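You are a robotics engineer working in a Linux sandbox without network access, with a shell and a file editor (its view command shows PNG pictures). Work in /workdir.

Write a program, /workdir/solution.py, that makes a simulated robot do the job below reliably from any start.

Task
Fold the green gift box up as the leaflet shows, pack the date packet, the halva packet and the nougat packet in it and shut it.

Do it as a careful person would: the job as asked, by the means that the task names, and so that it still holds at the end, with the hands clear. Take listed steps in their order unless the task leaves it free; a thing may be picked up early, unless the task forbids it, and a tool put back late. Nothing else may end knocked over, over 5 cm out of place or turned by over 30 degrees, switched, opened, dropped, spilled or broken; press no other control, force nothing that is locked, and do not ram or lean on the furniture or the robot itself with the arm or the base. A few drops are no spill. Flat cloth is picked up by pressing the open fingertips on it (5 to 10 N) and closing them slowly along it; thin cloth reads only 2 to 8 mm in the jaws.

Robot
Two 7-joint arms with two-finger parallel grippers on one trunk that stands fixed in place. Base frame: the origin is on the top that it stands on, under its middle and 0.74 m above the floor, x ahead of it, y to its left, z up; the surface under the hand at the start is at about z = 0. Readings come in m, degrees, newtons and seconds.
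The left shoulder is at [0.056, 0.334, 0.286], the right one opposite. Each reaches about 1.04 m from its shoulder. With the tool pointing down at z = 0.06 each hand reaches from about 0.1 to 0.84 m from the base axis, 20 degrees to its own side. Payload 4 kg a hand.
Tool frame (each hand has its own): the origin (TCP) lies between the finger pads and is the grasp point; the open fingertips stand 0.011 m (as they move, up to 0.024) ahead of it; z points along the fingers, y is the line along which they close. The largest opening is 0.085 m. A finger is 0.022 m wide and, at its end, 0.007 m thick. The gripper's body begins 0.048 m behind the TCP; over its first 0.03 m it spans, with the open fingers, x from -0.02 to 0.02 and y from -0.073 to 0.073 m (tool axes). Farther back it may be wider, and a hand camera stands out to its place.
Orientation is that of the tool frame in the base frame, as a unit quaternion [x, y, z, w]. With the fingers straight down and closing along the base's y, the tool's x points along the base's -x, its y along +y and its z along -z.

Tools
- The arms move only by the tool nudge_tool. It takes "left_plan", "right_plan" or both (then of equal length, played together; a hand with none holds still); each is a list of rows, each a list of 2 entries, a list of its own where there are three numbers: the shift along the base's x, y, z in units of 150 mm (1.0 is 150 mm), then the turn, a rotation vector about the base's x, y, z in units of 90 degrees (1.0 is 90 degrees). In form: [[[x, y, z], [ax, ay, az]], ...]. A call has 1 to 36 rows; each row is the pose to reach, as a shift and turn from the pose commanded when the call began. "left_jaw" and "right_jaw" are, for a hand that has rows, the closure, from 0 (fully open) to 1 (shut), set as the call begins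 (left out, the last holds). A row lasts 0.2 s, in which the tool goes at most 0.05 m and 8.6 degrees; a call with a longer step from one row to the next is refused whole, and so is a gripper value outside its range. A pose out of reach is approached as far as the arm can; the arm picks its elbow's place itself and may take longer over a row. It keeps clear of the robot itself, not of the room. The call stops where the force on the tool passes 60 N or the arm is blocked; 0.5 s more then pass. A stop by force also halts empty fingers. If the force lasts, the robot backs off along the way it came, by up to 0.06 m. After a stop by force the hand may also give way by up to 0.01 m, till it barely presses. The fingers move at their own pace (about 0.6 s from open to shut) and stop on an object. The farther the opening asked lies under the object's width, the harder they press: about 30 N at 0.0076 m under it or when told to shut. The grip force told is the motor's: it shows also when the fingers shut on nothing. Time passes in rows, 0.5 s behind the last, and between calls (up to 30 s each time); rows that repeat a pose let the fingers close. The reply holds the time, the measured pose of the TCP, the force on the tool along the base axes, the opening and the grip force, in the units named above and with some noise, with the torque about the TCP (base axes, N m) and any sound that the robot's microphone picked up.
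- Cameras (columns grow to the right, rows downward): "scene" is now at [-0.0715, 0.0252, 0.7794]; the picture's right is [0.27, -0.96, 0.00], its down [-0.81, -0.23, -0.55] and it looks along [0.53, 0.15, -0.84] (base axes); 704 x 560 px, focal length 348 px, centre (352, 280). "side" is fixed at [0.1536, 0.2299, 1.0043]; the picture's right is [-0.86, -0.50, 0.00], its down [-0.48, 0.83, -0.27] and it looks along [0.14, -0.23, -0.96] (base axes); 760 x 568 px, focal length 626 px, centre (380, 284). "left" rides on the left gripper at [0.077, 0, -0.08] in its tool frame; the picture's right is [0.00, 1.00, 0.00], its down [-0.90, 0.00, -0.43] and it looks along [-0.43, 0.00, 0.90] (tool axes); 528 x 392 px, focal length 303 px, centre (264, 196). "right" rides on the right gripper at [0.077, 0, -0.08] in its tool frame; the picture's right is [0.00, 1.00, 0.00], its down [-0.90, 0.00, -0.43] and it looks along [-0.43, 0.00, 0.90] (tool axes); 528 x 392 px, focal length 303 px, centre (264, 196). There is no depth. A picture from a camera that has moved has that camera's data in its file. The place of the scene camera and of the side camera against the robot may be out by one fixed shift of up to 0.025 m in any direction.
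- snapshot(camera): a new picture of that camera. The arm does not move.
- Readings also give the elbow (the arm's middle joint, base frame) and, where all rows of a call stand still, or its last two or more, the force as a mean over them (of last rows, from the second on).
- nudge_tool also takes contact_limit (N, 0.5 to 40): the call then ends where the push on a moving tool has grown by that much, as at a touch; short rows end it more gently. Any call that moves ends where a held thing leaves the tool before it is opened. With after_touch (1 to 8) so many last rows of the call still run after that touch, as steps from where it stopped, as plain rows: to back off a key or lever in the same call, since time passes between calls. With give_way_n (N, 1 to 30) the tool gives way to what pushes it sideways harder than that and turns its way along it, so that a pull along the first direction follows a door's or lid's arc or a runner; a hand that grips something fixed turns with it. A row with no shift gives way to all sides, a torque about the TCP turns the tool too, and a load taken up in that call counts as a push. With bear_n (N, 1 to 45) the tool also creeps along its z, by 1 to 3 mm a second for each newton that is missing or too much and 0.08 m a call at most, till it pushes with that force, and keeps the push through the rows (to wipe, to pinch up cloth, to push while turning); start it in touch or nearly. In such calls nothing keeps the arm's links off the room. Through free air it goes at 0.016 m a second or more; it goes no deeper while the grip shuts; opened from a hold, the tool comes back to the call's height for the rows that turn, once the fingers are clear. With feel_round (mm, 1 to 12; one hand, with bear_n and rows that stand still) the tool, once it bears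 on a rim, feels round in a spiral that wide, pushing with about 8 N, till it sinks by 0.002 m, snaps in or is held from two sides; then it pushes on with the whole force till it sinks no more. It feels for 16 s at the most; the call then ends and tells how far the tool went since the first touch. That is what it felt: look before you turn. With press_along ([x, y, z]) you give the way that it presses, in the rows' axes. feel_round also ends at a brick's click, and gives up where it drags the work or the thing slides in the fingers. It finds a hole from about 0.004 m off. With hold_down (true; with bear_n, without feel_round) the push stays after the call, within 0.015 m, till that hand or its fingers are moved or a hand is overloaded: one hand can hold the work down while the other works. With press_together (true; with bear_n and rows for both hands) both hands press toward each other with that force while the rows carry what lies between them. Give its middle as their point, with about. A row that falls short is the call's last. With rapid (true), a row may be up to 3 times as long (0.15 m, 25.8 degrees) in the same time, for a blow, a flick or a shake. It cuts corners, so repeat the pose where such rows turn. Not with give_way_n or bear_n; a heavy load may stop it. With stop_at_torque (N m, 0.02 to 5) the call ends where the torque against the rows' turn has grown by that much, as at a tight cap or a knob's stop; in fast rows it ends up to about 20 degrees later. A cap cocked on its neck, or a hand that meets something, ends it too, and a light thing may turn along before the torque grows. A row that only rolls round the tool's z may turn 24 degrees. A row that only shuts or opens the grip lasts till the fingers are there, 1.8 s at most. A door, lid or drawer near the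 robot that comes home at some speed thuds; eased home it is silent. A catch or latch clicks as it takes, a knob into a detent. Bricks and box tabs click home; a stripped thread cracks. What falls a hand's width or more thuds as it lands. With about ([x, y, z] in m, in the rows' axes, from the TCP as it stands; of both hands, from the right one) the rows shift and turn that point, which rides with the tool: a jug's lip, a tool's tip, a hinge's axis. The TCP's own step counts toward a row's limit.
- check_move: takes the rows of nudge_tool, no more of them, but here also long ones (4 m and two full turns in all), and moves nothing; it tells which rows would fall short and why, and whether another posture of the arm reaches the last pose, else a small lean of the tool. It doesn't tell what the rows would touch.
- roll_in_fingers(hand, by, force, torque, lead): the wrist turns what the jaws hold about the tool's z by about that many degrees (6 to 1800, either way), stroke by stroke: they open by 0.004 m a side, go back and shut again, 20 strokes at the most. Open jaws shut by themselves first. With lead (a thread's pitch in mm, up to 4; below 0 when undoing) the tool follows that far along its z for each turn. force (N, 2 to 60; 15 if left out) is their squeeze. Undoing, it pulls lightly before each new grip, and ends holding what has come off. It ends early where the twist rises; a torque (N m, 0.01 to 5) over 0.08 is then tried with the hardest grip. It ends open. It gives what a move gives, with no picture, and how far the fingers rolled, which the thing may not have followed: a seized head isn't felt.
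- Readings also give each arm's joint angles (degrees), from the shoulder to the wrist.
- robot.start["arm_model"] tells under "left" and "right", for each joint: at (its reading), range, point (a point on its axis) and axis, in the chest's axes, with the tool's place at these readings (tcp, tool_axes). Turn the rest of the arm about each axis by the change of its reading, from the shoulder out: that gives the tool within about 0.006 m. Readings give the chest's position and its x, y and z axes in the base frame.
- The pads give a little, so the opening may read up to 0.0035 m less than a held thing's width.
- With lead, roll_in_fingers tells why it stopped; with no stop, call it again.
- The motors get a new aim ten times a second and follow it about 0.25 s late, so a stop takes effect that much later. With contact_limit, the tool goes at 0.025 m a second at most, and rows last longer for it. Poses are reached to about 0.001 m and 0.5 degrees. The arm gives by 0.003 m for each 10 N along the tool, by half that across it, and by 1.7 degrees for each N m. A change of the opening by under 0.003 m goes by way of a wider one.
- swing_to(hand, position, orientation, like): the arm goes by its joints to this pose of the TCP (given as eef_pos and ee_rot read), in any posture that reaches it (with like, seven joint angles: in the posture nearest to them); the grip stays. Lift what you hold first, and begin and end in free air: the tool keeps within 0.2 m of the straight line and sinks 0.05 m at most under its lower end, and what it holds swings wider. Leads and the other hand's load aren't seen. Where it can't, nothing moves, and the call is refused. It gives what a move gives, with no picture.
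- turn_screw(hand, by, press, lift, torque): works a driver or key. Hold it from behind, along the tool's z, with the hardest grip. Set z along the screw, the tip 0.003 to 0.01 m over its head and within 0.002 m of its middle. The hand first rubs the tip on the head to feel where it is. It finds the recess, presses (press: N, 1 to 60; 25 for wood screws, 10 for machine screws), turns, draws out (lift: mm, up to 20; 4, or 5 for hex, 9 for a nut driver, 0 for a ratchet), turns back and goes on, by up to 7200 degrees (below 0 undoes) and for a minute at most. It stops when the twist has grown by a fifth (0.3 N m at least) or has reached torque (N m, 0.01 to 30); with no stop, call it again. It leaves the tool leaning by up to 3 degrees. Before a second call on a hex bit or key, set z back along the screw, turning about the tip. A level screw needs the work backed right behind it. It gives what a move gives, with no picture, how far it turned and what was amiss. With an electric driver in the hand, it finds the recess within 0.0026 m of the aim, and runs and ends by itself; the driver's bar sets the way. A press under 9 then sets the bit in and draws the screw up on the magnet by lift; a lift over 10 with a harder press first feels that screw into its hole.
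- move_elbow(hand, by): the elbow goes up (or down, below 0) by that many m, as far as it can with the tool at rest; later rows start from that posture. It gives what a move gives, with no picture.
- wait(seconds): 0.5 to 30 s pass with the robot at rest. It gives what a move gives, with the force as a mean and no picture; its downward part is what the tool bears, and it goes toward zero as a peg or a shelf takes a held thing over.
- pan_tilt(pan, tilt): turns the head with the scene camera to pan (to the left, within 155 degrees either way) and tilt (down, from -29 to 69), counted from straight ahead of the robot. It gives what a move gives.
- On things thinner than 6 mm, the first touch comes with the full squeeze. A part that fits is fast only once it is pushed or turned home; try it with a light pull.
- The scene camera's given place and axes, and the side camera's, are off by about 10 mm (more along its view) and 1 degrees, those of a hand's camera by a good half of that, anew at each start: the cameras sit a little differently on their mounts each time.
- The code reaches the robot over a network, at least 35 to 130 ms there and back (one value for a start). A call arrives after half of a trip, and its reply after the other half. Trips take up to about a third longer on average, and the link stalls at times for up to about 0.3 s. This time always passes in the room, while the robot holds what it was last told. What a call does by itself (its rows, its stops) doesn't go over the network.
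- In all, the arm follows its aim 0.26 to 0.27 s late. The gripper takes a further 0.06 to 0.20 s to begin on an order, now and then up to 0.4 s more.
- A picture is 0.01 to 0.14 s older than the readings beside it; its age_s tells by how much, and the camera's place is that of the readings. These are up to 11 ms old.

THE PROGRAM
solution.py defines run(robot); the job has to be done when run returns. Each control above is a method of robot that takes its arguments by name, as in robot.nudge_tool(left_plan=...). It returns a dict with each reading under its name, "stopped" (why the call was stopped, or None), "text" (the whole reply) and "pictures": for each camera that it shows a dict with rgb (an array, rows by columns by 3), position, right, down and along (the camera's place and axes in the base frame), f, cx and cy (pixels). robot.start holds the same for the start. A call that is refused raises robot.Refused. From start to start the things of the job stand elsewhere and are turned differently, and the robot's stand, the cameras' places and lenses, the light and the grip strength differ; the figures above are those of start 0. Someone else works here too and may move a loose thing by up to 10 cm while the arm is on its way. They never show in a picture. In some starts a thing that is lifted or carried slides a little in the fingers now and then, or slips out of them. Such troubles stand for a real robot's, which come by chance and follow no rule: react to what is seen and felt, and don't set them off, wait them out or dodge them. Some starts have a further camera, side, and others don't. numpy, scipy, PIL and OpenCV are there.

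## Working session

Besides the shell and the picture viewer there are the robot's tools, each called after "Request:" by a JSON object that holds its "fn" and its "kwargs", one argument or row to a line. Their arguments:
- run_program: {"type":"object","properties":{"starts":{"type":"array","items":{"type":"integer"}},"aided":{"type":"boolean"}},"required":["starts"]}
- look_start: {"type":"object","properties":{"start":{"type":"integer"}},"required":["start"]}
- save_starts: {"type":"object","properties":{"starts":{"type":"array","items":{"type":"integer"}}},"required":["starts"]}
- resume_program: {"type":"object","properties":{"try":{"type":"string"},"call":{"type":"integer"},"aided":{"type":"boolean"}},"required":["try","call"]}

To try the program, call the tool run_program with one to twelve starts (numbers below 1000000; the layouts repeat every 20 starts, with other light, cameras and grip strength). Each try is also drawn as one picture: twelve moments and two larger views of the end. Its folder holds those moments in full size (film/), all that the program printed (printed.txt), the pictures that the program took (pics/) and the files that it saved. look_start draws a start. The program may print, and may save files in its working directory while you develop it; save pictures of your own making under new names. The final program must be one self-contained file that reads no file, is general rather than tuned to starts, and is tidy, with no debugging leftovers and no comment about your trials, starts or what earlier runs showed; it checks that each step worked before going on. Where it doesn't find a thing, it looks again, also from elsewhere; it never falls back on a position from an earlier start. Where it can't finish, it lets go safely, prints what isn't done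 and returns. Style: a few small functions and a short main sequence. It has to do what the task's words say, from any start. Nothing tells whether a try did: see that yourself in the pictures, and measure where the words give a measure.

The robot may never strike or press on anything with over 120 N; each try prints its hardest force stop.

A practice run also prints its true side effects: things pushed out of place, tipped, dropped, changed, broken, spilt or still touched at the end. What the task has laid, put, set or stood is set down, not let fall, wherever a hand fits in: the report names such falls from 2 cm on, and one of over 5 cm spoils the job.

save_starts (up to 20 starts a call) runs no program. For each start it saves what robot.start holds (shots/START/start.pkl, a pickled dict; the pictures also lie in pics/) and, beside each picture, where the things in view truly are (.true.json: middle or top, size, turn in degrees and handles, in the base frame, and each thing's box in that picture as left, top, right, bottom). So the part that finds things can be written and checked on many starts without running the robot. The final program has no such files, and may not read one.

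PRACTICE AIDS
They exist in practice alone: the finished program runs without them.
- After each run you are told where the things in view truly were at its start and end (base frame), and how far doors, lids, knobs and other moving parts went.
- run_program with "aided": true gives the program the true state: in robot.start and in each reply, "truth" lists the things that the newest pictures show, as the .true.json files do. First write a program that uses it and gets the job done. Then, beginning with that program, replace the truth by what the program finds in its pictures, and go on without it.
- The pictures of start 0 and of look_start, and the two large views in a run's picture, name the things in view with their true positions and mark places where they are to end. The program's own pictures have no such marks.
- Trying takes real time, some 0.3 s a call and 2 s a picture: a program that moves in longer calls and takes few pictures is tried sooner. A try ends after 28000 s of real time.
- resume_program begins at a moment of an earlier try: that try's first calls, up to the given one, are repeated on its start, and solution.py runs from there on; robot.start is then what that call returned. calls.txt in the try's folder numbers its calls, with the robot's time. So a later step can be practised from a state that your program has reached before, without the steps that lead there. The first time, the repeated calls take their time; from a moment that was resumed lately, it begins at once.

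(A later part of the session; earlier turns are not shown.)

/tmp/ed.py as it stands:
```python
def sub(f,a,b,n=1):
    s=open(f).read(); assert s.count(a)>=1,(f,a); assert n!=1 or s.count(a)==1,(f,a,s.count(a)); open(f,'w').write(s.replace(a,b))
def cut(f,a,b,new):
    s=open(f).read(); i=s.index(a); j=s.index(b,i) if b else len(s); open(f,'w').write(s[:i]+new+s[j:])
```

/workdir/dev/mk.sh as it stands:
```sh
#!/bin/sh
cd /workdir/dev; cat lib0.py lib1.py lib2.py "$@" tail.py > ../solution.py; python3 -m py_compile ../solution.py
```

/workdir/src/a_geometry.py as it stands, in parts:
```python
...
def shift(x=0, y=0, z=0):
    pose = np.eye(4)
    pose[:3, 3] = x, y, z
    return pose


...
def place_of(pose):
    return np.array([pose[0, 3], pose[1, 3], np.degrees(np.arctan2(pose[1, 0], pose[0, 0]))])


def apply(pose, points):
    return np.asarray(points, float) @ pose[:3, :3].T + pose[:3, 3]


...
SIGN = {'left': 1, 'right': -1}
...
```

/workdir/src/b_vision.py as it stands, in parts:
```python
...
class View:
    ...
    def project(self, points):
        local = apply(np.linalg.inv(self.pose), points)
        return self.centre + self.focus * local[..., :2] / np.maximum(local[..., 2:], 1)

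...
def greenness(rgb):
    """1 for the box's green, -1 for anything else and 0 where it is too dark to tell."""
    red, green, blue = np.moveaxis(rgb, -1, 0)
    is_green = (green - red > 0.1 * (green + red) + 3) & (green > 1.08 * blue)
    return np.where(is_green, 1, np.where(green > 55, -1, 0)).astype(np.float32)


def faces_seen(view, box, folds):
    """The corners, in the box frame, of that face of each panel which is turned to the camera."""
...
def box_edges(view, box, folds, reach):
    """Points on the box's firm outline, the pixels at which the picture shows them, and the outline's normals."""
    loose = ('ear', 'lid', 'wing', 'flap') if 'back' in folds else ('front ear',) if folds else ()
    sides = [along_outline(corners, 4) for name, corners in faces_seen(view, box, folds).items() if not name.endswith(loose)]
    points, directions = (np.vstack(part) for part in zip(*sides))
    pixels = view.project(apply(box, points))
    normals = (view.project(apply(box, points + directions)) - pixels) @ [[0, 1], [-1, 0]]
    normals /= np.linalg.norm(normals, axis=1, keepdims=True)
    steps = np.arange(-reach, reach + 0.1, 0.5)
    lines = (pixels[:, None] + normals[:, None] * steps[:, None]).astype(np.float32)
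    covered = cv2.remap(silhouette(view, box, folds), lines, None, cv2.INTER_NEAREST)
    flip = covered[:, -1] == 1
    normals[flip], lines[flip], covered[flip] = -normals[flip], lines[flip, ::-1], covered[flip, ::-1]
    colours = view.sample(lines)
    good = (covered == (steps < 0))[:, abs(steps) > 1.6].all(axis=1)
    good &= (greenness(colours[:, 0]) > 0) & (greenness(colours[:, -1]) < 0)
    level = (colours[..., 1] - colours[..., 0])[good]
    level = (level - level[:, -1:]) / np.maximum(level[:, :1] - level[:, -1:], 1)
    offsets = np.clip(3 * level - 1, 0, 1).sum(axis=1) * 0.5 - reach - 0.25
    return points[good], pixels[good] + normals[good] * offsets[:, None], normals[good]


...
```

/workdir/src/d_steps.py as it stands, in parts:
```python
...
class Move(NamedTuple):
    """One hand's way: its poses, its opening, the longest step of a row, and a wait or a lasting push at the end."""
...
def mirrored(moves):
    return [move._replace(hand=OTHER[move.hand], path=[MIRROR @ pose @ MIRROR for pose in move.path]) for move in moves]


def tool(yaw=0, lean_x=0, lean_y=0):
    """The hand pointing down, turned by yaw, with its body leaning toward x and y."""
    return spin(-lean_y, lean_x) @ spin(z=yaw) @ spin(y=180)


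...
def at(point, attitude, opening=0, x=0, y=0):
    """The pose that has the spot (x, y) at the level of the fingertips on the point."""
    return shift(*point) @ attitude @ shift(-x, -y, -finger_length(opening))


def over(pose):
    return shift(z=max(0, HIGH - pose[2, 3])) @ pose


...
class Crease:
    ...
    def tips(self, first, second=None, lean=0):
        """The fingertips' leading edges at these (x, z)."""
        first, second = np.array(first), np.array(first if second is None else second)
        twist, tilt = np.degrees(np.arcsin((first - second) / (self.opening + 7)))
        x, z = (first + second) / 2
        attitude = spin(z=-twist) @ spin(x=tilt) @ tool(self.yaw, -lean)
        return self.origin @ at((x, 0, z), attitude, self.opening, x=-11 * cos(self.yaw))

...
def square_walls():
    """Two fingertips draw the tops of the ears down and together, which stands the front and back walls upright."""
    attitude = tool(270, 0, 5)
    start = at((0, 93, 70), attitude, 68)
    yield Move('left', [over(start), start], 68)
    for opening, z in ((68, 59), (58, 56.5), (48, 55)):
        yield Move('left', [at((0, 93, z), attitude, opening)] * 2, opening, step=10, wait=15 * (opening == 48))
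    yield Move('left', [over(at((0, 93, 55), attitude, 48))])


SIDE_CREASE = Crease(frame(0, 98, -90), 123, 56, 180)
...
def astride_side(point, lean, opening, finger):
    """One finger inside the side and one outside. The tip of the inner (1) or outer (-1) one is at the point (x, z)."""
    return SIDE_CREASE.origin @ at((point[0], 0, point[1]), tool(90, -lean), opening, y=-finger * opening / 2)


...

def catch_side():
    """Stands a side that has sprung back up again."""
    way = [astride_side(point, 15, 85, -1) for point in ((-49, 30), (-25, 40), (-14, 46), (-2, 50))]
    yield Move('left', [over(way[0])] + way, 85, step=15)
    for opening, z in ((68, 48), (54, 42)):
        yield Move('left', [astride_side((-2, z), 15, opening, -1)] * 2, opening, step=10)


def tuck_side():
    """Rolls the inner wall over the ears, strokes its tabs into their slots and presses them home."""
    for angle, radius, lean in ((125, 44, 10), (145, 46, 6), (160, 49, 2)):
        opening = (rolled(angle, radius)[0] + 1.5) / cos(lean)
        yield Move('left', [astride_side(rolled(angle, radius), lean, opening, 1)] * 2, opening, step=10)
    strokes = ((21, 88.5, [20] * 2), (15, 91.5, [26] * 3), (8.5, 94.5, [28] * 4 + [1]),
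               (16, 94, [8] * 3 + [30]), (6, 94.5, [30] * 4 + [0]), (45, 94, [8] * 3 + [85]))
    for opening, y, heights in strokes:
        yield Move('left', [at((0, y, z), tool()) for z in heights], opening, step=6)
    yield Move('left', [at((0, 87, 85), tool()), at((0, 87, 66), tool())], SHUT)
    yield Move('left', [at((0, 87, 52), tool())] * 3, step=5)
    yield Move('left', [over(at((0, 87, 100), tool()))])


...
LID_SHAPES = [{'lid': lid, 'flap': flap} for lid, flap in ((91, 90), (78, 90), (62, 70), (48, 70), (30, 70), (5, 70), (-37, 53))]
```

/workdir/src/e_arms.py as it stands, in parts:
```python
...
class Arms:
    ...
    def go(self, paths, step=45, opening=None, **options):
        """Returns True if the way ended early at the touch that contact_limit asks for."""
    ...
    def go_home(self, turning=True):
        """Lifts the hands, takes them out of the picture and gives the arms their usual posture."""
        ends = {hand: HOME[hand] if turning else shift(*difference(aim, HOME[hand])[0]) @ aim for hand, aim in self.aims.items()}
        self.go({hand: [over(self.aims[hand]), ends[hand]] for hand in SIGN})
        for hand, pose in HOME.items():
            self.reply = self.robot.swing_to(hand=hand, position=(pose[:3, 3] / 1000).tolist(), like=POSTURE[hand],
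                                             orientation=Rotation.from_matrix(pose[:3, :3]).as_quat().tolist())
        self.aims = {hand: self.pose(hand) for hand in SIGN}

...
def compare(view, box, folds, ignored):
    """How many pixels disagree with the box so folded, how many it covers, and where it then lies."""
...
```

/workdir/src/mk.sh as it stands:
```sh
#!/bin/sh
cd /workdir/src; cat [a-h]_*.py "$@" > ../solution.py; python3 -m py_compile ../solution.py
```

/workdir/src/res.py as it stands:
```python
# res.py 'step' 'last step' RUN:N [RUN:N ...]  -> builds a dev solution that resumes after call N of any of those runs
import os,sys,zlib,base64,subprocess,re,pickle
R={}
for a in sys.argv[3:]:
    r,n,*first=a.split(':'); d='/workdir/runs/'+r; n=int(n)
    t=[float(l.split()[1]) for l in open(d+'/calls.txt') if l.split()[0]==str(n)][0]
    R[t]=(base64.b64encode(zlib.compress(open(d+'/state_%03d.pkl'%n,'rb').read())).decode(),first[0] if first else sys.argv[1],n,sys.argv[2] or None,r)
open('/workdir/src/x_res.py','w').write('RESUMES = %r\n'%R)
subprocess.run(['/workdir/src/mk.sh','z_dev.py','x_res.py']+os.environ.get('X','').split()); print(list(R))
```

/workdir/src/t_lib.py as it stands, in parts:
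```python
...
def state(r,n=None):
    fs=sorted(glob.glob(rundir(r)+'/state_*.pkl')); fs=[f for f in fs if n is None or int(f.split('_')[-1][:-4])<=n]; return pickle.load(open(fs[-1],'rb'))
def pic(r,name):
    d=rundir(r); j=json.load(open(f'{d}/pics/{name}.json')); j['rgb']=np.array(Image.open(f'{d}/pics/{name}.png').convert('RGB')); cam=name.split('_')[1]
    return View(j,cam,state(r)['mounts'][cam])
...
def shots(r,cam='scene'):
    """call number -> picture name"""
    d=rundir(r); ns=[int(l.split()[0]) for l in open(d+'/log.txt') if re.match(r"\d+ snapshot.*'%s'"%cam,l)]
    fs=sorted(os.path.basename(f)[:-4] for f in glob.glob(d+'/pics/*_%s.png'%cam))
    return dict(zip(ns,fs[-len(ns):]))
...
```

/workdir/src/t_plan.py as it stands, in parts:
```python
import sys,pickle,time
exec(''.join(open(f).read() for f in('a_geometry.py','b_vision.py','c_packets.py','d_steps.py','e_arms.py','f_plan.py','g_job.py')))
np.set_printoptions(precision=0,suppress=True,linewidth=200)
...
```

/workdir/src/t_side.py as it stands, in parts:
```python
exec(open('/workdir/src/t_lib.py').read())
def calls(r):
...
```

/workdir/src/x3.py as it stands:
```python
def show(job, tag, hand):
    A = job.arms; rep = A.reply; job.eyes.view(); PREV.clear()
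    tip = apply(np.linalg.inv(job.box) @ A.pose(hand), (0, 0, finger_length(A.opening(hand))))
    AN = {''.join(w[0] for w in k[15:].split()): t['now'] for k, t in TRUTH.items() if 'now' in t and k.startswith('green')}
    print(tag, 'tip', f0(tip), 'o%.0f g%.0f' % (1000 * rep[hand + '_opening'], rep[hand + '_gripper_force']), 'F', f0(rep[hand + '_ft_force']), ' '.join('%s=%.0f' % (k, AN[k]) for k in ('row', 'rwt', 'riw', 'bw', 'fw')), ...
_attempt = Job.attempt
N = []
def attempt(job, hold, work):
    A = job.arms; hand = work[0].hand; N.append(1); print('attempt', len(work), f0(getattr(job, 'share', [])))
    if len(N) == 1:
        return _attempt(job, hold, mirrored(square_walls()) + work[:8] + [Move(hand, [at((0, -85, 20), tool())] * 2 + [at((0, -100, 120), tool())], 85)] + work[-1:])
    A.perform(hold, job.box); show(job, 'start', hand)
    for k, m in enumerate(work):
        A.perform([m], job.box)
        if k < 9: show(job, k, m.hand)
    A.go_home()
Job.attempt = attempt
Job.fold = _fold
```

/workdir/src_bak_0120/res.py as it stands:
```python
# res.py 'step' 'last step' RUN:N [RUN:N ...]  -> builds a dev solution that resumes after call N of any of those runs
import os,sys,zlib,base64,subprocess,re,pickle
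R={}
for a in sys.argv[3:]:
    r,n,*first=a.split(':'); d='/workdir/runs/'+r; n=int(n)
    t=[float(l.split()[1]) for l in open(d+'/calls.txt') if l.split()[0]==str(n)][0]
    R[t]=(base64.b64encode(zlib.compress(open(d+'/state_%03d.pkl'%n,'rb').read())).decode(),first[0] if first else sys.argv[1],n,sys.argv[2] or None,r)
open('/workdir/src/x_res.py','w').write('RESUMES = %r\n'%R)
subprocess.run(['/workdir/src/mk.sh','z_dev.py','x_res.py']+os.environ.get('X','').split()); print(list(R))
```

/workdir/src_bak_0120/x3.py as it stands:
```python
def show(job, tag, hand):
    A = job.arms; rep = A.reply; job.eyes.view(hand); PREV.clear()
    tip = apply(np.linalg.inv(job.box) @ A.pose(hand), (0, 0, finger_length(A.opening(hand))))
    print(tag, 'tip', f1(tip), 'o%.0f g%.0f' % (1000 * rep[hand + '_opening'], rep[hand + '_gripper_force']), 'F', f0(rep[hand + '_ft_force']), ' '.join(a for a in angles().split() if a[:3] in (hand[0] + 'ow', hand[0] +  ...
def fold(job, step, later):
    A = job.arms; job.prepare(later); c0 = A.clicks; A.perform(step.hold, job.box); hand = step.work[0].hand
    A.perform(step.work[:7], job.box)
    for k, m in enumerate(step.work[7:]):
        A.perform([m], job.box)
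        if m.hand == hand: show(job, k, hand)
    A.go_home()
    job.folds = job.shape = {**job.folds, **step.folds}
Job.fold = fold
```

```bash
cd /workdir/src; python3 - <<'E'
exec(open('/tmp/ed.py').read())
sub('d_steps.py','attitude = tool(270, 0, 5)','attitude = tool(90, 0, 5)')
sub('e_arms.py',"""        self.go({hand: [over(self.aims[hand]), ends[hand]] for hand in SIGN})
""","""        self.go({hand: [over(self.aims[hand])] for hand in SIGN})
        with suppress(Trouble):
            self.go({hand: [ends[hand]] for hand in SIGN})
""")
E
cat t_plan.py; time python3 t_plan.py 1 2 10 16
```

```text
import sys,pickle,time
exec(''.join(open(f).read() for f in('a_geometry.py','b_vision.py','c_packets.py','d_steps.py','e_arms.py','f_plan.py','g_job.py')))
np.set_printoptions(precision=0,suppress=True,linewidth=200)
D=pickle.load(open('/tmp/D.pkl','rb')); ims=[]
def maps(n):
    d=D[n]; v=View(d['pic'],'scene',d['mount']); bare=bare_table(v,d['box']); P=[p._replace(pose=d['packets'][p.name]) for p in PACKETS]
    table=cells_under(np.vstack([apply(d['box'],box_points({})),*[apply(p.pose,rectangle(*p.size)) for p in P],[(0,334,0),(0,-334,0)]]))
    return things_on_table(v,d['box'],P),table,P,d['box']
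if __name__=='__main__':
  for n in map(int,sys.argv[1:]):
    J=Job.__new__(Job); J.things,J.table,P,box=maps(n); J.packets={p.name:p for p in P}; t=time.time(); out='%2d %s'%(n,place_of(box))
    costs=[]; cp=choose_place
    def choose_place(*a):
        r=cp(*a); costs.append(choose_place.cost); return r
    places,passed,blocking=plan_stages(box,{},FOLDING+(SHUTTING,),J.things,P); choose_place=cp; fin=places[-1],folded(FOLDING); t=time.time()-t
    for a,b,c in zip([box]+places,places,costs): out+=' | %s %.1f'%(place_of(b).astype(int) if not np.allclose(a,b) else '=',c)
    for p in P:
        g=grasp_choices(p,*J.obstacles(p.name,fin),places[-1])[0][0]
        if p.name in blocking or g>1:
            c,m,p=grasp_choices(p,*J.obstacles(p.name,(box,{})))[0]; spot=choose_spot(p,m,J.table,passed,*J.obstacles(p.name,(box,{}),fin)); J.packets[p.name]=p._replace(pose=spot)
            out+='\n      %s %s %s %.1f -> %s %.1f then %.1f'%('block' if p.name in blocking else 'awk%.0f'%g,p.name,m.hand,c,place_of(spot),choose_spot.cost,grasp_choices(J.packets[p.name],*J.obstacles(p.name,fin),places[-1])[0][0])
    print(out,'%.0fs'%t,flush=True)
 1 [323.  88. -15.] | [285 100   0] 1.2 | [360  80 -27] 1.4 | [345 100  -9] 1.2 | = 0.0 | = 0.0 | = 0.1 | [345 100 -18] 1.1 10s
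 2 [288.  86.  -1.] | = 0.2 | [360  80 -27] 1.4 | [300 140   0] 1.9 | [345 100  -9] 1.3 | = 0.0 | = 0.1 | [345 100 -18] 1.1
      awk2 halva right 0.2 -> [ 410. -120.   30.] 0.1 then -0.1 11s
10 [250. 214. -20.] | [255 160  18] 1.6 | [360 100 -27] 1.8 | [300 200  -9] 1.5 | [300 160 -18] 1.2 | [300 160  -9] 1.1 | [300 140 -18] 1.1 | = 0.0 11s
16 [297. 141.  -9.] | [285 120   0] 1.1 | [360  80 -27] 1.5 | [330 100  -9] 1.3 | = 0.2 | = 0.0 | = 0.0 | = 1.0 10s
real	0m45.233s
user	0m43.341s
sys	0m2.261s
```

```bash
cd /workdir/src; X=x3.py python3 res.py 'fold the right side' 'fold the right side' 053_start21:132
```

```text
[383.8]
```

Request:
{"fn": "resume_program", "kwargs": {
  "try": "053_start21",
  "call": 132,
  "aided": true
}}

```text
start 21: the program ran to its end; ended at 577 s after 102 calls; force stops 0; side effects: none; picture: runs/060_start21/film.png
truly, at the start (base frame, m): green gift box middle [0.323, 0.088, 0.002], turned -105.0 degrees; date packet middle [0.493, 0.333, 0.011], turned -161.0 degrees; green gift box inside top [0.327, 0.087, 0.003], turned -105.0 degrees; halva packet middle [0.557, -0.116, 0.01], turned 10.0 degrees; nougat packet middle [0.146, -0.096, 0.01], turned 105.0 degrees; green gift box left inner wall middle [0.373, 0.273, 0.002], turned to 0.0 degrees (shut 90.0, open 0.0); green gift box left back ear middle [0.438, 0.183, 0.002], turned to 0.0 degrees (shut 90.0, open 0.0); green gift box left wall top middle [0.365, 0.243, 0.002], turned to 0.0 degrees (shut 90.0, open 0.0); green gift box left outer wall middle [0.356, 0.211, 0.002], turned to -0.0 degrees (shut 90.0, open 0.0); green gift box left lid wing middle [0.521, 0.147, 0.002], turned to 0.0 degrees (shut 90.0, open 0.0); green gift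 box right back ear middle [0.376, -0.051, 0.002], turned to 0.0 degrees (shut 90.0, open 0.0); green gift box right outer wall middle [0.29, -0.035, 0.002], turned to -0.0 degrees (shut 90.0, open 0.0); green gift box right wall top middle [0.282, -0.066, 0.002], turned to 0.0 degrees (shut 90.0, open 0.0); green gift box right lid wing middle [0.465, -0.062, 0.002], turned to 0.0 degrees (shut 90.0, open 0.0); green gift box left front ear middle [0.271, 0.227, 0.002], turned to -0.0 degrees (shut 90.0, open 0.0); green gift box right inner wall middle [0.274, -0.097, 0.002], turned to 0.0 degrees (shut 90.0, open 0.0)
truly, at the end (base frame, m): green gift box middle [0.346, 0.101, 0.002], turned -99.0 degrees; date packet middle [0.493, 0.333, 0.011], turned -161.0 degrees; green gift box inside top [0.35, 0.101, 0.003], turned -99.0 degrees; halva packet middle [0.557, -0.116, 0.01], turned 10.0 degrees; nougat packet middle [0.146, -0.096, 0.01], turned 105.0 degrees; tea glass middle [0.42, -0.28, 0.038], turned 0.0 degrees; wooden handle bar middle [0.335, -0.2, 0.007], turned 0.0 degrees; tea glass middle [0.422, -0.36, 0.038], turned 0.0 degrees; tea glass middle [0.5, -0.285, 0.038], turned 0.0 degrees; wooden tea carrier middle [0.29, -0.405, 0.065], turned -90.0 degrees; green gift box right lid wing middle [0.433, -0.023, 0.102], turned to 0.0 degrees (shut 90.0, open 0.0); green gift box right wall top middle [0.324, -0.032, 0.051], turned to 28.6 degrees (shut 90.0, open 0.0); brass thumb nut middle [0.495, -0.205, 0.007], turned 0.0 degrees; tea glass middle [0.502, -0.365, 0.038], turned 0.0 degrees; tea glass middle [0.42, -0.44, 0.038], turned 0.0 degrees; green gift box right inner wall middle [0.329, -0.007, 0.066], turned to 74.5 degrees (shut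 90.0, open 0.0)
truly, parts that move: green gift box left inner wall turns from 90 (shut) to 0 (open) degrees: 0 at the start, 0 to 0 on the way, -0 at the end; green gift box left back ear turns from 90 (shut) to 0 (open) degrees: 0 at the start, 0 to 90.3 on the way, 90 at the end; green gift box left wall top turns from 90 (shut) to 0 (open) degrees: 0 at the start, -0.1 to 0 on the way, -0.1 at the end; green gift box left outer wall turns from 90 (shut) to 0 (open) degrees: -0 at the start, -0 to 3.2 on the way, 0.8 at the end; green gift box left lid wing turns from 90 (shut) to 0 (open) degrees: 0 at the start, 0 to 0 on the way, 0 at the end; green gift box right back ear turns from 90 (shut) to 0 (open) degrees: 0 at the start, 0 to 101.8 on the way, 88.6 at the end; green gift box right outer wall turns from 90 (shut) to 0 (open) degrees: -0 at the start, -0 to 90.8 on the way, 51.8 at the end; green gift box right wall top turns from 90 (shut) to 0 (open) degrees: 0 at the start, -2 to 94.9 on the way, 28.6 at the end
attempt 18 ()
attempt 16 (1365 1012 2676 15825)
start tip (38 -353 240) o85 g0 F (-0 0 -1) row=50 rwt=50 riw=29 bw=83 fw=89 (-1.4 -5.0 0.1) c0
0 tip (-1 -62 61) o85 g0 F (-1 -4 -2) row=90 rwt=50 riw=29 bw=83 fw=89 (-1.4 -5.0 0.1) c0
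1 tip (-1 -70 58) o70 g3 F (-2 -5 2) row=90 rwt=50 riw=29 bw=83 fw=89 (-1.4 -5.0 0.1) c0
2 tip (-1 -79 54) o63 g20 F (-1 -6 7) row=83 rwt=37 riw=52 bw=83 fw=89 (-1.4 -5.0 0.1) c0
3 tip (-1 -82 40) o57 g22 F (-3 -8 9) row=80 rwt=18 riw=91 bw=83 fw=89 (-1.4 -5.0 0.1) c0
4 tip (-1 -83 26) o49 g23 F (-0 -4 3) row=84 rwt=-2 riw=125 bw=83 fw=89 (-0.5 -4.9 0.1) c0
5 tip (-1 -84 19) o46 g24 F (2 3 4) row=86 rwt=3 riw=128 bw=85 fw=89 (-0.5 -4.9 0.1) c0
6 tip (-2 -85 21) o46 g24 F (3 7 -0) row=86 rwt=4 riw=128 bw=85 fw=89 (-1.4 -5.0 -0.9) c0
7 tip (-2 -86 26) o46 g24 F (3 10 -2) row=85 rwt=4 riw=127 bw=85 fw=89 (-1.1 -7.0 -0.9) c0
8 tip (1 -100 3) o13 g13 F (-2 -8 7) row=90 rwt=53 riw=123 bw=85 fw=89 (-0.1 -6.8 0.1) c0
attempt 16 (1294 949 2538 15861)
start tip (39 -353 225) o4 g0 F (-0 -1 -0) row=52 rwt=29 riw=74 bw=84 fw=89 (-0.7 -5.2 0.2) c0
0 tip (1 -63 61) o86 g0 F (-0 -4 -0) row=90 rwt=28 riw=74 bw=83 fw=89 (-0.7 -5.2 0.2) c0
1 tip (0 -70 58) o69 g3 F (-2 -4 3) row=91 rwt=28 riw=74 bw=83 fw=89 (-0.7 -5.2 0.2) c0
2 tip (2 -77 50) o56 g3 F (-1 -4 3) row=91 rwt=28 riw=74 bw=83 fw=88 (-0.7 -5.2 0.2) c0
3 tip (2 -80 37) o49 g4 F (-0 -6 4) row=91 rwt=36 riw=84 bw=83 fw=88 (-0.7 -5.2 0.2) c0
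4 tip (2 -84 25) o39 g4 F (-1 -7 4) row=91 rwt=44 riw=95 bw=83 fw=88 (-0.9 -4.2 0.2) c0
5 tip (1 -90 17) o29 g4 F (0 -8 6) row=91 rwt=50 riw=105 bw=83 fw=89 (-0.9 -4.2 0.2) c0
6 tip (-1 -93 19) o19 g4 F (-0 -5 -2) row=90 rwt=52 riw=114 bw=83 fw=89 (-1.9 -4.4 -0.8) c0
7 tip (-1 -95 24) o15 g3 F (-2 -5 -2) row=90 rwt=53 riw=118 bw=83 fw=89 (-0.9 -4.2 -0.8) c0
8 tip (0 -99 8) o9 g10 F (-3 -9 13) row=90 rwt=61 riw=119 bw=83 fw=89 (-0.9 -4.2 0.2) c0
Stopped: the card does not stay folded. Not done: fold the right side.
```

```bash
cd /workdir/src; python3 - <<'E'
exec(open('/tmp/ed.py').read())
f='d_steps.py'
cut(f,'def catch_side','def tuck_side','''def catch_side():
    """Stands up a side that has sprung back, creases its top anew and takes it between the fingers."""
    rising, wall = ((-49, 30), (-25, 40), (-14, 46), (-2, 50)), (-2, 50)
    pairs = [*zip(rising), (wall, (-2, 73)), (wall, (11, 73)), (wall, (11, 56)), (wall, (11, 73)), ((-49, 45), (-45, 73))]
    way = [SIDE_CREASE.tips(*pair) for pair in pairs]
    yield Move('left', [over(way[0]), *way, over(way[-1])], SIDE_CREASE.opening, step=15)
    way = [astride_side(point, 15, 85, -1) for point in rising]
    yield Move('left', [over(way[0])] + way, 85, step=15)
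    for opening, z in ((68, 48), (54, 42)):
        yield Move('left', [astride_side((-2, z), 15, opening, -1)] * 2, opening, step=10)


''')
sub('b_vision.py',"""    loose = ('ear', 'lid', 'wing', 'flap') if 'back' in folds else ('front ear',) if folds else ()
""","""    loose = ('ear', 'lid', 'wing', 'flap') if 'back' in folds else ('front ear',) if folds else ()
    loose += tuple(name for name, angle in folds.items() if 0 < angle < 80)
""")
sub('x3.py',"return _attempt(job, hold, mirrored(square_walls()) + work[:8] + [Move(hand, [at((0, -85, 20), tool())] * 2 + [at((0, -100, 120), tool())], 85)] + work[-1:])",
"return _attempt(job, hold, work[:10] + [Move(hand, [at((0, -85, 20), tool())] * 2 + [at((0, -100, 120), tool())], 85)] + work[-1:])")
sub('x3.py',"if k < 9","if k < 10")
E
X=x3.py python3 res.py 'fold the right side' 'fold the right side' 053_start21:132
```

```text
[383.8]
```

Request:
{"fn": "resume_program", "kwargs": {
  "try": "053_start21",
  "call": 132,
  "aided": true
}}

```text
start 21: the program ran to its end; ended at 583 s after 112 calls; force stops 0; side effects: none; picture: runs/061_start21/film.png
truly, at the start (base frame, m): green gift box middle [0.323, 0.088, 0.002], turned -105.0 degrees; date packet middle [0.493, 0.333, 0.011], turned -161.0 degrees; green gift box inside top [0.327, 0.087, 0.003], turned -105.0 degrees; halva packet middle [0.557, -0.116, 0.01], turned 10.0 degrees; nougat packet middle [0.146, -0.096, 0.01], turned 105.0 degrees; green gift box left inner wall middle [0.373, 0.273, 0.002], turned to 0.0 degrees (shut 90.0, open 0.0); green gift box left back ear middle [0.438, 0.183, 0.002], turned to 0.0 degrees (shut 90.0, open 0.0); green gift box left wall top middle [0.365, 0.243, 0.002], turned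 to 0.0 degrees (shut 90.0, open 0.0); green gift box left outer wall middle [0.356, 0.211, 0.002], turned to -0.0 degrees (shut 90.0, open 0.0); green gift box left lid wing middle [0.521, 0.147, 0.002], turned to 0.0 degrees (shut 90.0, open 0.0); green gift box right back ear middle [0.376, -0.051, 0.002], turned to 0.0 degrees (shut 90.0, open 0.0); green gift box right outer wall middle [0.29, -0.035, 0.002], turned to -0.0 degrees (shut 90.0, open 0.0); green gift box right wall top middle [0.282, -0.066, 0.002], turned to 0.0 degrees (shut 90.0, open 0.0); green gift box right lid wing middle [0.465, -0.062, 0.002], turned to 0.0 degrees (shut 90.0, open 0.0); green gift box left front ear middle [0.271, 0.227, 0.002], turned to -0.0 degrees (shut 90.0, open 0.0); green gift box right inner wall middle [0.274, -0.097, 0.002], turned to 0.0 degrees (shut 90.0, open 0.0)
truly, at the end (base frame, m): green gift box middle [0.346, 0.101, 0.002], turned -99.0 degrees; date packet middle [0.493, 0.333, 0.011], turned -161.0 degrees; green gift box inside top [0.35, 0.1, 0.003], turned -99.0 degrees; halva packet middle [0.557, -0.116, 0.01], turned 10.0 degrees; nougat packet middle [0.146, -0.096, 0.01], turned 105.0 degrees; tea glass middle [0.42, -0.28, 0.038], turned 0.0 degrees; wooden handle bar middle [0.335, -0.2, 0.007], turned 0.0 degrees; tea glass middle [0.422, -0.36, 0.038], turned 0.0 degrees; tea glass middle [0.5, -0.285, 0.038], turned 0.0 degrees; wooden tea carrier middle [0.29, -0.405, 0.065], turned -90.0 degrees; green gift box right lid wing middle [0.433, -0.023, 0.102], turned to 0.0 degrees (shut 90.0, open 0.0); green gift box right wall top middle [0.325, -0.032, 0.05], turned to 36.3 degrees (shut 90.0, open 0.0); brass thumb nut middle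 [0.495, -0.205, 0.007], turned 0.0 degrees; tea glass middle [0.502, -0.365, 0.038], turned 0.0 degrees; tea glass middle [0.42, -0.44, 0.038], turned 0.0 degrees; green gift box right inner wall middle [0.329, -0.006, 0.065], turned to 69.9 degrees (shut 90.0, open 0.0)
truly, parts that move: green gift box left inner wall turns from 90 (shut) to 0 (open) degrees: 0 at the start, 0 to 0 on the way, -0 at the end; green gift box left back ear turns from 90 (shut) to 0 (open) degrees: 0 at the start, 0 to 90.3 on the way, 90.1 at the end; green gift box left wall top turns from 90 (shut) to 0 (open) degrees: 0 at the start, 0 to 0 on the way, -0 at the end; green gift box left outer wall turns from 90 (shut) to 0 (open) degrees: -0 at the start, -0 to 1.5 on the way, 0.8 at the end; green gift box left lid wing turns from 90 (shut) to 0 (open) degrees: 0 at the start, 0 to 0 on the way, 0 at the end; green gift box right back ear turns from 90 (shut) to 0 (open) degrees: 0 at the start, 0 to 99.3 on the way, 88.4 at the end; green gift box right outer wall turns from 90 (shut) to 0 (open) degrees: -0 at the start, -0 to 90.3 on the way, 55.1 at the end; green gift box right wall top turns from 90 (shut) to 0 (open) degrees: 0 at the start, 0 to 74.1 on the way, 36.3 at the end
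attempt 18 ()
attempt 17 (1400 880 2656 15900)
start tip (42 -349 240) o85 g0 F (-1 -1 -0) row=50 rwt=38 riw=56 bw=82 fw=86 (-0.5 -1.1 0.6) c0
0 tip (-1 -156 227) o56 g0 F (-0 1 1) row=78 rwt=38 riw=56 bw=82 fw=85 (-0.5 -1.1 0.6) c0
1 tip (-1 -61 62) o85 g1 F (-0 -1 -1) row=89 rwt=38 riw=56 bw=82 fw=85 (-0.5 -1.1 0.6) c0
2 tip (-1 -69 58) o68 g0 F (-1 -0 -0) row=88 rwt=38 riw=56 bw=82 fw=85 (-0.5 -1.1 0.6) c0
3 tip (0 -75 49) o55 g1 F (0 -1 1) row=89 rwt=41 riw=61 bw=82 fw=85 (-0.5 -1.1 0.6) c0
4 tip (-1 -78 35) o47 g1 F (0 -1 2) row=90 rwt=49 riw=73 bw=82 fw=85 (-0.5 -1.1 0.6) c0
5 tip (-2 -82 24) o38 g1 F (-1 -1 2) row=90 rwt=57 riw=84 bw=82 fw=85 (-0.5 -1.1 0.6) c0
6 tip (-1 -87 15) o28 g2 F (-2 -2 1) row=88 rwt=63 riw=94 bw=82 fw=85 (-0.5 -1.1 0.6) c0
7 tip (-0 -90 20) o22 g3 F (-2 -2 2) row=90 rwt=62 riw=100 bw=82 fw=85 (-0.5 -1.1 0.6) c0
8 tip (-0 -93 24) o16 g2 F (0 -2 -2) row=89 rwt=64 riw=107 bw=82 fw=85 (-0.5 -1.1 0.6) c0
9 tip (1 -96 3) o10 g4 F (-1 -2 6) row=90 rwt=64 riw=115 bw=83 fw=85 (-0.5 -1.1 0.6) c0
attempt 17 (1328 838 2579 15915)
start tip (41 -350 226) o4 g0 F (-0 0 -0) row=49 rwt=38 riw=68 bw=84 fw=85 (-1.0 -1.4 0.4) c0
0 tip (0 -156 227) o56 g0 F (0 0 -0) row=81 rwt=38 riw=66 bw=83 fw=85 (-1.0 -1.4 0.4) c0
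1 tip (-1 -59 63) o85 g1 F (-2 -2 -0) row=90 rwt=38 riw=66 bw=83 fw=85 (-1.0 -1.4 0.4) c0
2 tip (1 -67 58) o68 g0 F (1 -1 -1) row=90 rwt=38 riw=66 bw=83 fw=84 (-1.0 -1.4 0.4) c0
3 tip (-0 -74 49) o55 g1 F (-0 -2 0) row=90 rwt=38 riw=66 bw=83 fw=84 (-1.0 -1.4 0.4) c0
4 tip (-0 -78 34) o45 g1 F (-2 -2 -0) row=90 rwt=45 riw=79 bw=83 fw=84 (-1.0 -1.4 0.4) c0
5 tip (-0 -82 23) o37 g1 F (0 -1 2) row=90 rwt=52 riw=91 bw=83 fw=84 (-1.0 -1.4 0.4) c0
6 tip (-1 -87 16) o28 g2 F (-0 -2 4) row=90 rwt=57 riw=100 bw=83 fw=84 (-1.0 -1.4 0.4) c0
7 tip (-1 -91 18) o19 g2 F (-1 -4 -3) row=90 rwt=58 riw=109 bw=83 fw=84 (-1.0 -1.4 0.4) c0
8 tip (-2 -93 24) o16 g3 F (-2 -3 -4) row=90 rwt=58 riw=113 bw=82 fw=84 (-1.2 -0.4 0.4) c0
9 tip (-0 -96 4) o9 g3 F (0 -3 3) row=90 rwt=64 riw=115 bw=83 fw=84 (-1.2 -0.4 0.4) c0
Stopped: the card does not stay folded. Not done: fold the right side.
```

```bash
cd /workdir/src; python3 - <<'E'
exec(open('/tmp/ed.py').read())
f='d_steps.py'
cut(f,"    rising, wall = ((-49","    way = [astride_side(point, 15, 85","""    rising, wall = ((-49, 30), (-25, 40), (-14, 46), (-2, 50)), (-2, 50)
    way = [SIDE_CREASE.tips(*pair) for pair in (*zip(rising), (wall, (-2, 73)), (wall, (11, 73)), (wall, (11, 46)))]
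    yield Move('left', [over(way[0])] + way, SIDE_CREASE.opening, step=15, wait=8)
    yield Move('left', [way[-2], shift(y=47) @ way[-2], over(way[0])], step=15)
""")
sub('x3.py',"if k < 10","if k < 11 and len(N) == 2")
E
X=x3.py python3 res.py 'fold the right side' 'fold the right side' 053_start21:132
```

```text
[383.8]
```

Request:
{"fn": "resume_program", "kwargs": {
  "try": "053_start21",
  "call": 132,
  "aided": true
}}

```text
start 21: the program ran to its end; ended at 594 s after 101 calls; force stops 0; side effects: none; picture: runs/062_start21/film.png
truly, at the start (base frame, m): green gift box middle [0.323, 0.088, 0.002], turned -105.0 degrees; date packet middle [0.493, 0.333, 0.011], turned -161.0 degrees; green gift box inside top [0.327, 0.087, 0.003], turned -105.0 degrees; halva packet middle [0.557, -0.116, 0.01], turned 10.0 degrees; nougat packet middle [0.146, -0.096, 0.01], turned 105.0 degrees; green gift box left inner wall middle [0.373, 0.273, 0.002], turned to 0.0 degrees (shut 90.0, open 0.0); green gift box left back ear middle [0.438, 0.183, 0.002], turned to 0.0 degrees (shut 90.0, open 0.0); green gift box left wall top middle [0.365, 0.243, 0.002], turned to 0.0 degrees (shut 90.0, open 0.0); green gift box left outer wall middle [0.356, 0.211, 0.002], turned to -0.0 degrees (shut 90.0, open 0.0); green gift box left lid wing middle [0.521, 0.147, 0.002], turned to 0.0 degrees (shut 90.0, open 0.0); green gift box right back ear middle [0.376, -0.051, 0.002], turned to 0.0 degrees (shut 90.0, open 0.0); green gift box right outer wall middle [0.29, -0.035, 0.002], turned to -0.0 degrees (shut 90.0, open 0.0); green gift box right wall top middle [0.282, -0.066, 0.002], turned to 0.0 degrees (shut 90.0, open 0.0);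 green gift box right lid wing middle [0.465, -0.062, 0.002], turned to 0.0 degrees (shut 90.0, open 0.0); green gift box left front ear middle [0.271, 0.227, 0.002], turned to -0.0 degrees (shut 90.0, open 0.0); green gift box right inner wall middle [0.274, -0.097, 0.002], turned to 0.0 degrees (shut 90.0, open 0.0)
truly, at the end (base frame, m): green gift box middle [0.347, 0.101, 0.002], turned -99.0 degrees; date packet middle [0.493, 0.333, 0.011], turned -161.0 degrees; green gift box inside top [0.351, 0.101, 0.003], turned -99.0 degrees; halva packet middle [0.557, -0.116, 0.01], turned 10.0 degrees; nougat packet middle [0.146, -0.096, 0.01], turned 105.0 degrees; tea glass middle [0.42, -0.28, 0.038], turned 0.0 degrees; wooden handle bar middle [0.335, -0.2, 0.007], turned 0.0 degrees; tea glass middle [0.422, -0.36, 0.038], turned 0.0 degrees; tea glass middle [0.5, -0.285, 0.038], turned 0.0 degrees; wooden tea carrier middle [0.29, -0.405, 0.065], turned -90.0 degrees; green gift box right lid wing middle [0.434, -0.022, 0.102], turned to 0.0 degrees (shut 90.0, open 0.0); brass thumb nut middle [0.495, -0.205, 0.007], turned 0.0 degrees; tea glass middle [0.502, -0.365, 0.038], turned 0.0 degrees; tea glass middle [0.42, -0.44, 0.038], turned 0.0 degrees; green gift box right wall top middle [0.333, 0.007, 0.06], turned to 79.4 degrees (shut 90.0, open 0.0); green gift box right back ear middle [0.368, 0.002, 0.032], turned to 89.5 degrees (shut 90.0, open 0.0)
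truly, parts that move: green gift box left inner wall turns from 90 (shut) to 0 (open) degrees: 0 at the start, 0 to 0 on the way, -0 at the end; green gift box left back ear turns from 90 (shut) to 0 (open) degrees: 0 at the start, 0 to 90.3 on the way, 90.1 at the end; green gift box left wall top turns from 90 (shut) to 0 (open) degrees: 0 at the start, 0 to 0 on the way, -0 at the end; green gift box left outer wall turns from 90 (shut) to 0 (open) degrees: -0 at the start, -0 to 0.9 on the way, 0.8 at the end; green gift box left lid wing turns from 90 (shut) to 0 (open) degrees: 0 at the start, 0 to 0 on the way, 0 at the end; green gift box right back ear turns from 90 (shut) to 0 (open) degrees: 0 at the start, 0 to 100.2 on the way, 89.5 at the end; green gift box right outer wall turns from 90 (shut) to 0 (open) degrees: -0 at the start, -0 to 91.5 on the way, 89.6 at the end; green gift box right wall top turns from 90 (shut) to 0 (open) degrees: 0 at the start, 0 to 79.5 on the way, 79.4 at the end
attempt 18 ()
attempt 18 (1391 889 2695 15877)
start tip (41 -349 239) o85 g0 F (1 -1 2) row=50 rwt=37 riw=58 bw=82 fw=86 (-0.9 -1.8 0.5) c0
0 tip (-3 -102 57) o60 g7 F (-5 -5 18) row=91 rwt=68 riw=56 bw=82 fw=85 (-0.1 -0.6 0.5) c0
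1 tip (-1 -157 224) o56 g0 F (1 -0 -0) row=91 rwt=39 riw=56 bw=82 fw=85 (-0.1 -0.6 0.5) c0
2 tip (0 -60 61) o85 g0 F (-0 -1 0) row=90 rwt=38 riw=56 bw=82 fw=85 (-0.1 -0.6 0.5) c0
3 tip (-0 -68 56) o68 g1 F (0 -0 0) row=89 rwt=38 riw=56 bw=82 fw=84 (-0.1 -0.6 0.5) c0
4 tip (0 -74 48) o55 g0 F (0 0 1) row=90 rwt=40 riw=62 bw=82 fw=84 (-0.1 -0.6 0.5) c0
5 tip (-1 -77 34) o46 g2 F (0 -3 0) row=90 rwt=48 riw=76 bw=81 fw=84 (-0.1 -0.6 0.5) c0
6 tip (-1 -82 24) o38 g2 F (-2 -3 0) row=90 rwt=54 riw=87 bw=82 fw=84 (-0.1 -0.6 0.5) c0
7 tip (0 -87 16) o28 g2 F (0 -2 2) row=89 rwt=59 riw=97 bw=82 fw=84 (-0.1 -0.6 0.5) c0
8 tip (0 -90 21) o21 g3 F (0 -3 -0) row=90 rwt=59 riw=104 bw=82 fw=84 (-0.1 -0.6 0.5) c0
9 tip (0 -92 24) o17 g3 F (-1 -3 -3) row=90 rwt=56 riw=112 bw=82 fw=84 (-0.1 -0.6 0.5) c0
10 tip (1 -96 6) o10 g3 F (-0 -4 3) row=90 rwt=64 riw=115 bw=83 fw=84 (-0.1 -0.6 0.5) c0
attempt 18 (1231 836 2575 15840)
start tip (38 -351 226) o4 g0 F (-0 0 1) row=52 rwt=36 riw=68 bw=83 fw=84 (-1.0 -1.3 0.1) c0
233 t594 right side: (348 103 -9) e(-0.9 -2.1 0.2) bw=84 fw=84 l=-36 lbe=90 lfe=87 rbe=90 rfe=90 riw=100 row=90 rwt=79 (520 1597 2962 14803) c2 
The box is folded, packed and shut.
```

```bash
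cd /workdir/src; python3 - <<'E'
exec(open('/tmp/ed.py').read())
sub('d_steps.py',"""(wall, (11, 73)), (wall, (11, 46)))]""","""(wall, (11, 73)), ((-2, 37), (11, 43)))]""")
E
cat > /tmp/sh.py <<'E'
exec(open('/workdir/src/t_lib.py').read())
r='053_start30'; sh=shots(r,'right'); S=state(r); print({n:v for n,v in sh.items() if n>362})
ims=[]
for n,name in [(n,v) for n,v in sh.items() if n>362][:3]:
    v=pic(r,name); fits=[compare(v,S['box'],{**S['folds'],**c},np.False_) for c in LID_SHAPES]
    print(n,[(f[0],f[1]) for f in fits],place_of(np.linalg.inv(S['box'])@fits[0][2]))
    im=np.clip(v.rgb,0,255).astype(np.uint8).copy()
    for c in faces_seen(v,fits[0][2],{**S['folds'],**LID_SHAPES[0]}).values(): cv2.polylines(im,[np.round(v.project(apply(fits[0][2],c))).astype(np.int32)],True,(255,0,0),1)
    g=np.repeat(((greenness(v.rgb)+1)*127).astype(np.uint8)[...,None],3,2)
    ims.append(np.vstack([im,g]))
Image.fromarray(np.hstack(ims)).save('/workdir/v/sh.png')
E
python3 /tmp/sh.py
```

```text
{384: '418_right', 386: '420_right', 388: '422_right', 402: '437_right', 404: '439_right', 406: '441_right', 420: '455_right', 422: '457_right', 424: '459_right', 438: '473_right', 440: '475_right', 442: '477_right'}
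384 [(np.int64(3489), np.int64(19294)), (np.int64(5141), np.int64(21310)), (np.int64(7960), np.int64(25063)), (np.int64(10114), np.int64(28313)), (np.int64(11800), np.int64(31548)), (np.int64(12541), np.int64(32334)), (np.int64(20672), np.int64(36316))] [-7.4  0.2 -2.1]
386 [(np.int64(4716), np.int64(23022)), (np.int64(7128), np.int64(25306)), (np.int64(12007), np.int64(30179)), (np.int64(13910), np.int64(32079)), (np.int64(15127), np.int64(33244)), (np.int64(8044), np.int64(26069)), (np.int64(16118), np.int64(34138))] [-5.7 -1.7 -2.5]
388 [(np.int64(7952), np.int64(16403)), (np.int64(8044), np.int64(16462)), (np.int64(8154), np.int64(16570)), (np.int64(25241), np.int64(15142)), (np.int64(30352), np.int64(16102)), (np.int64(41306), np.int64(33093)), (np.int64(17488), np.int64(0))] [-6.8 -2.9 -2.1]
```

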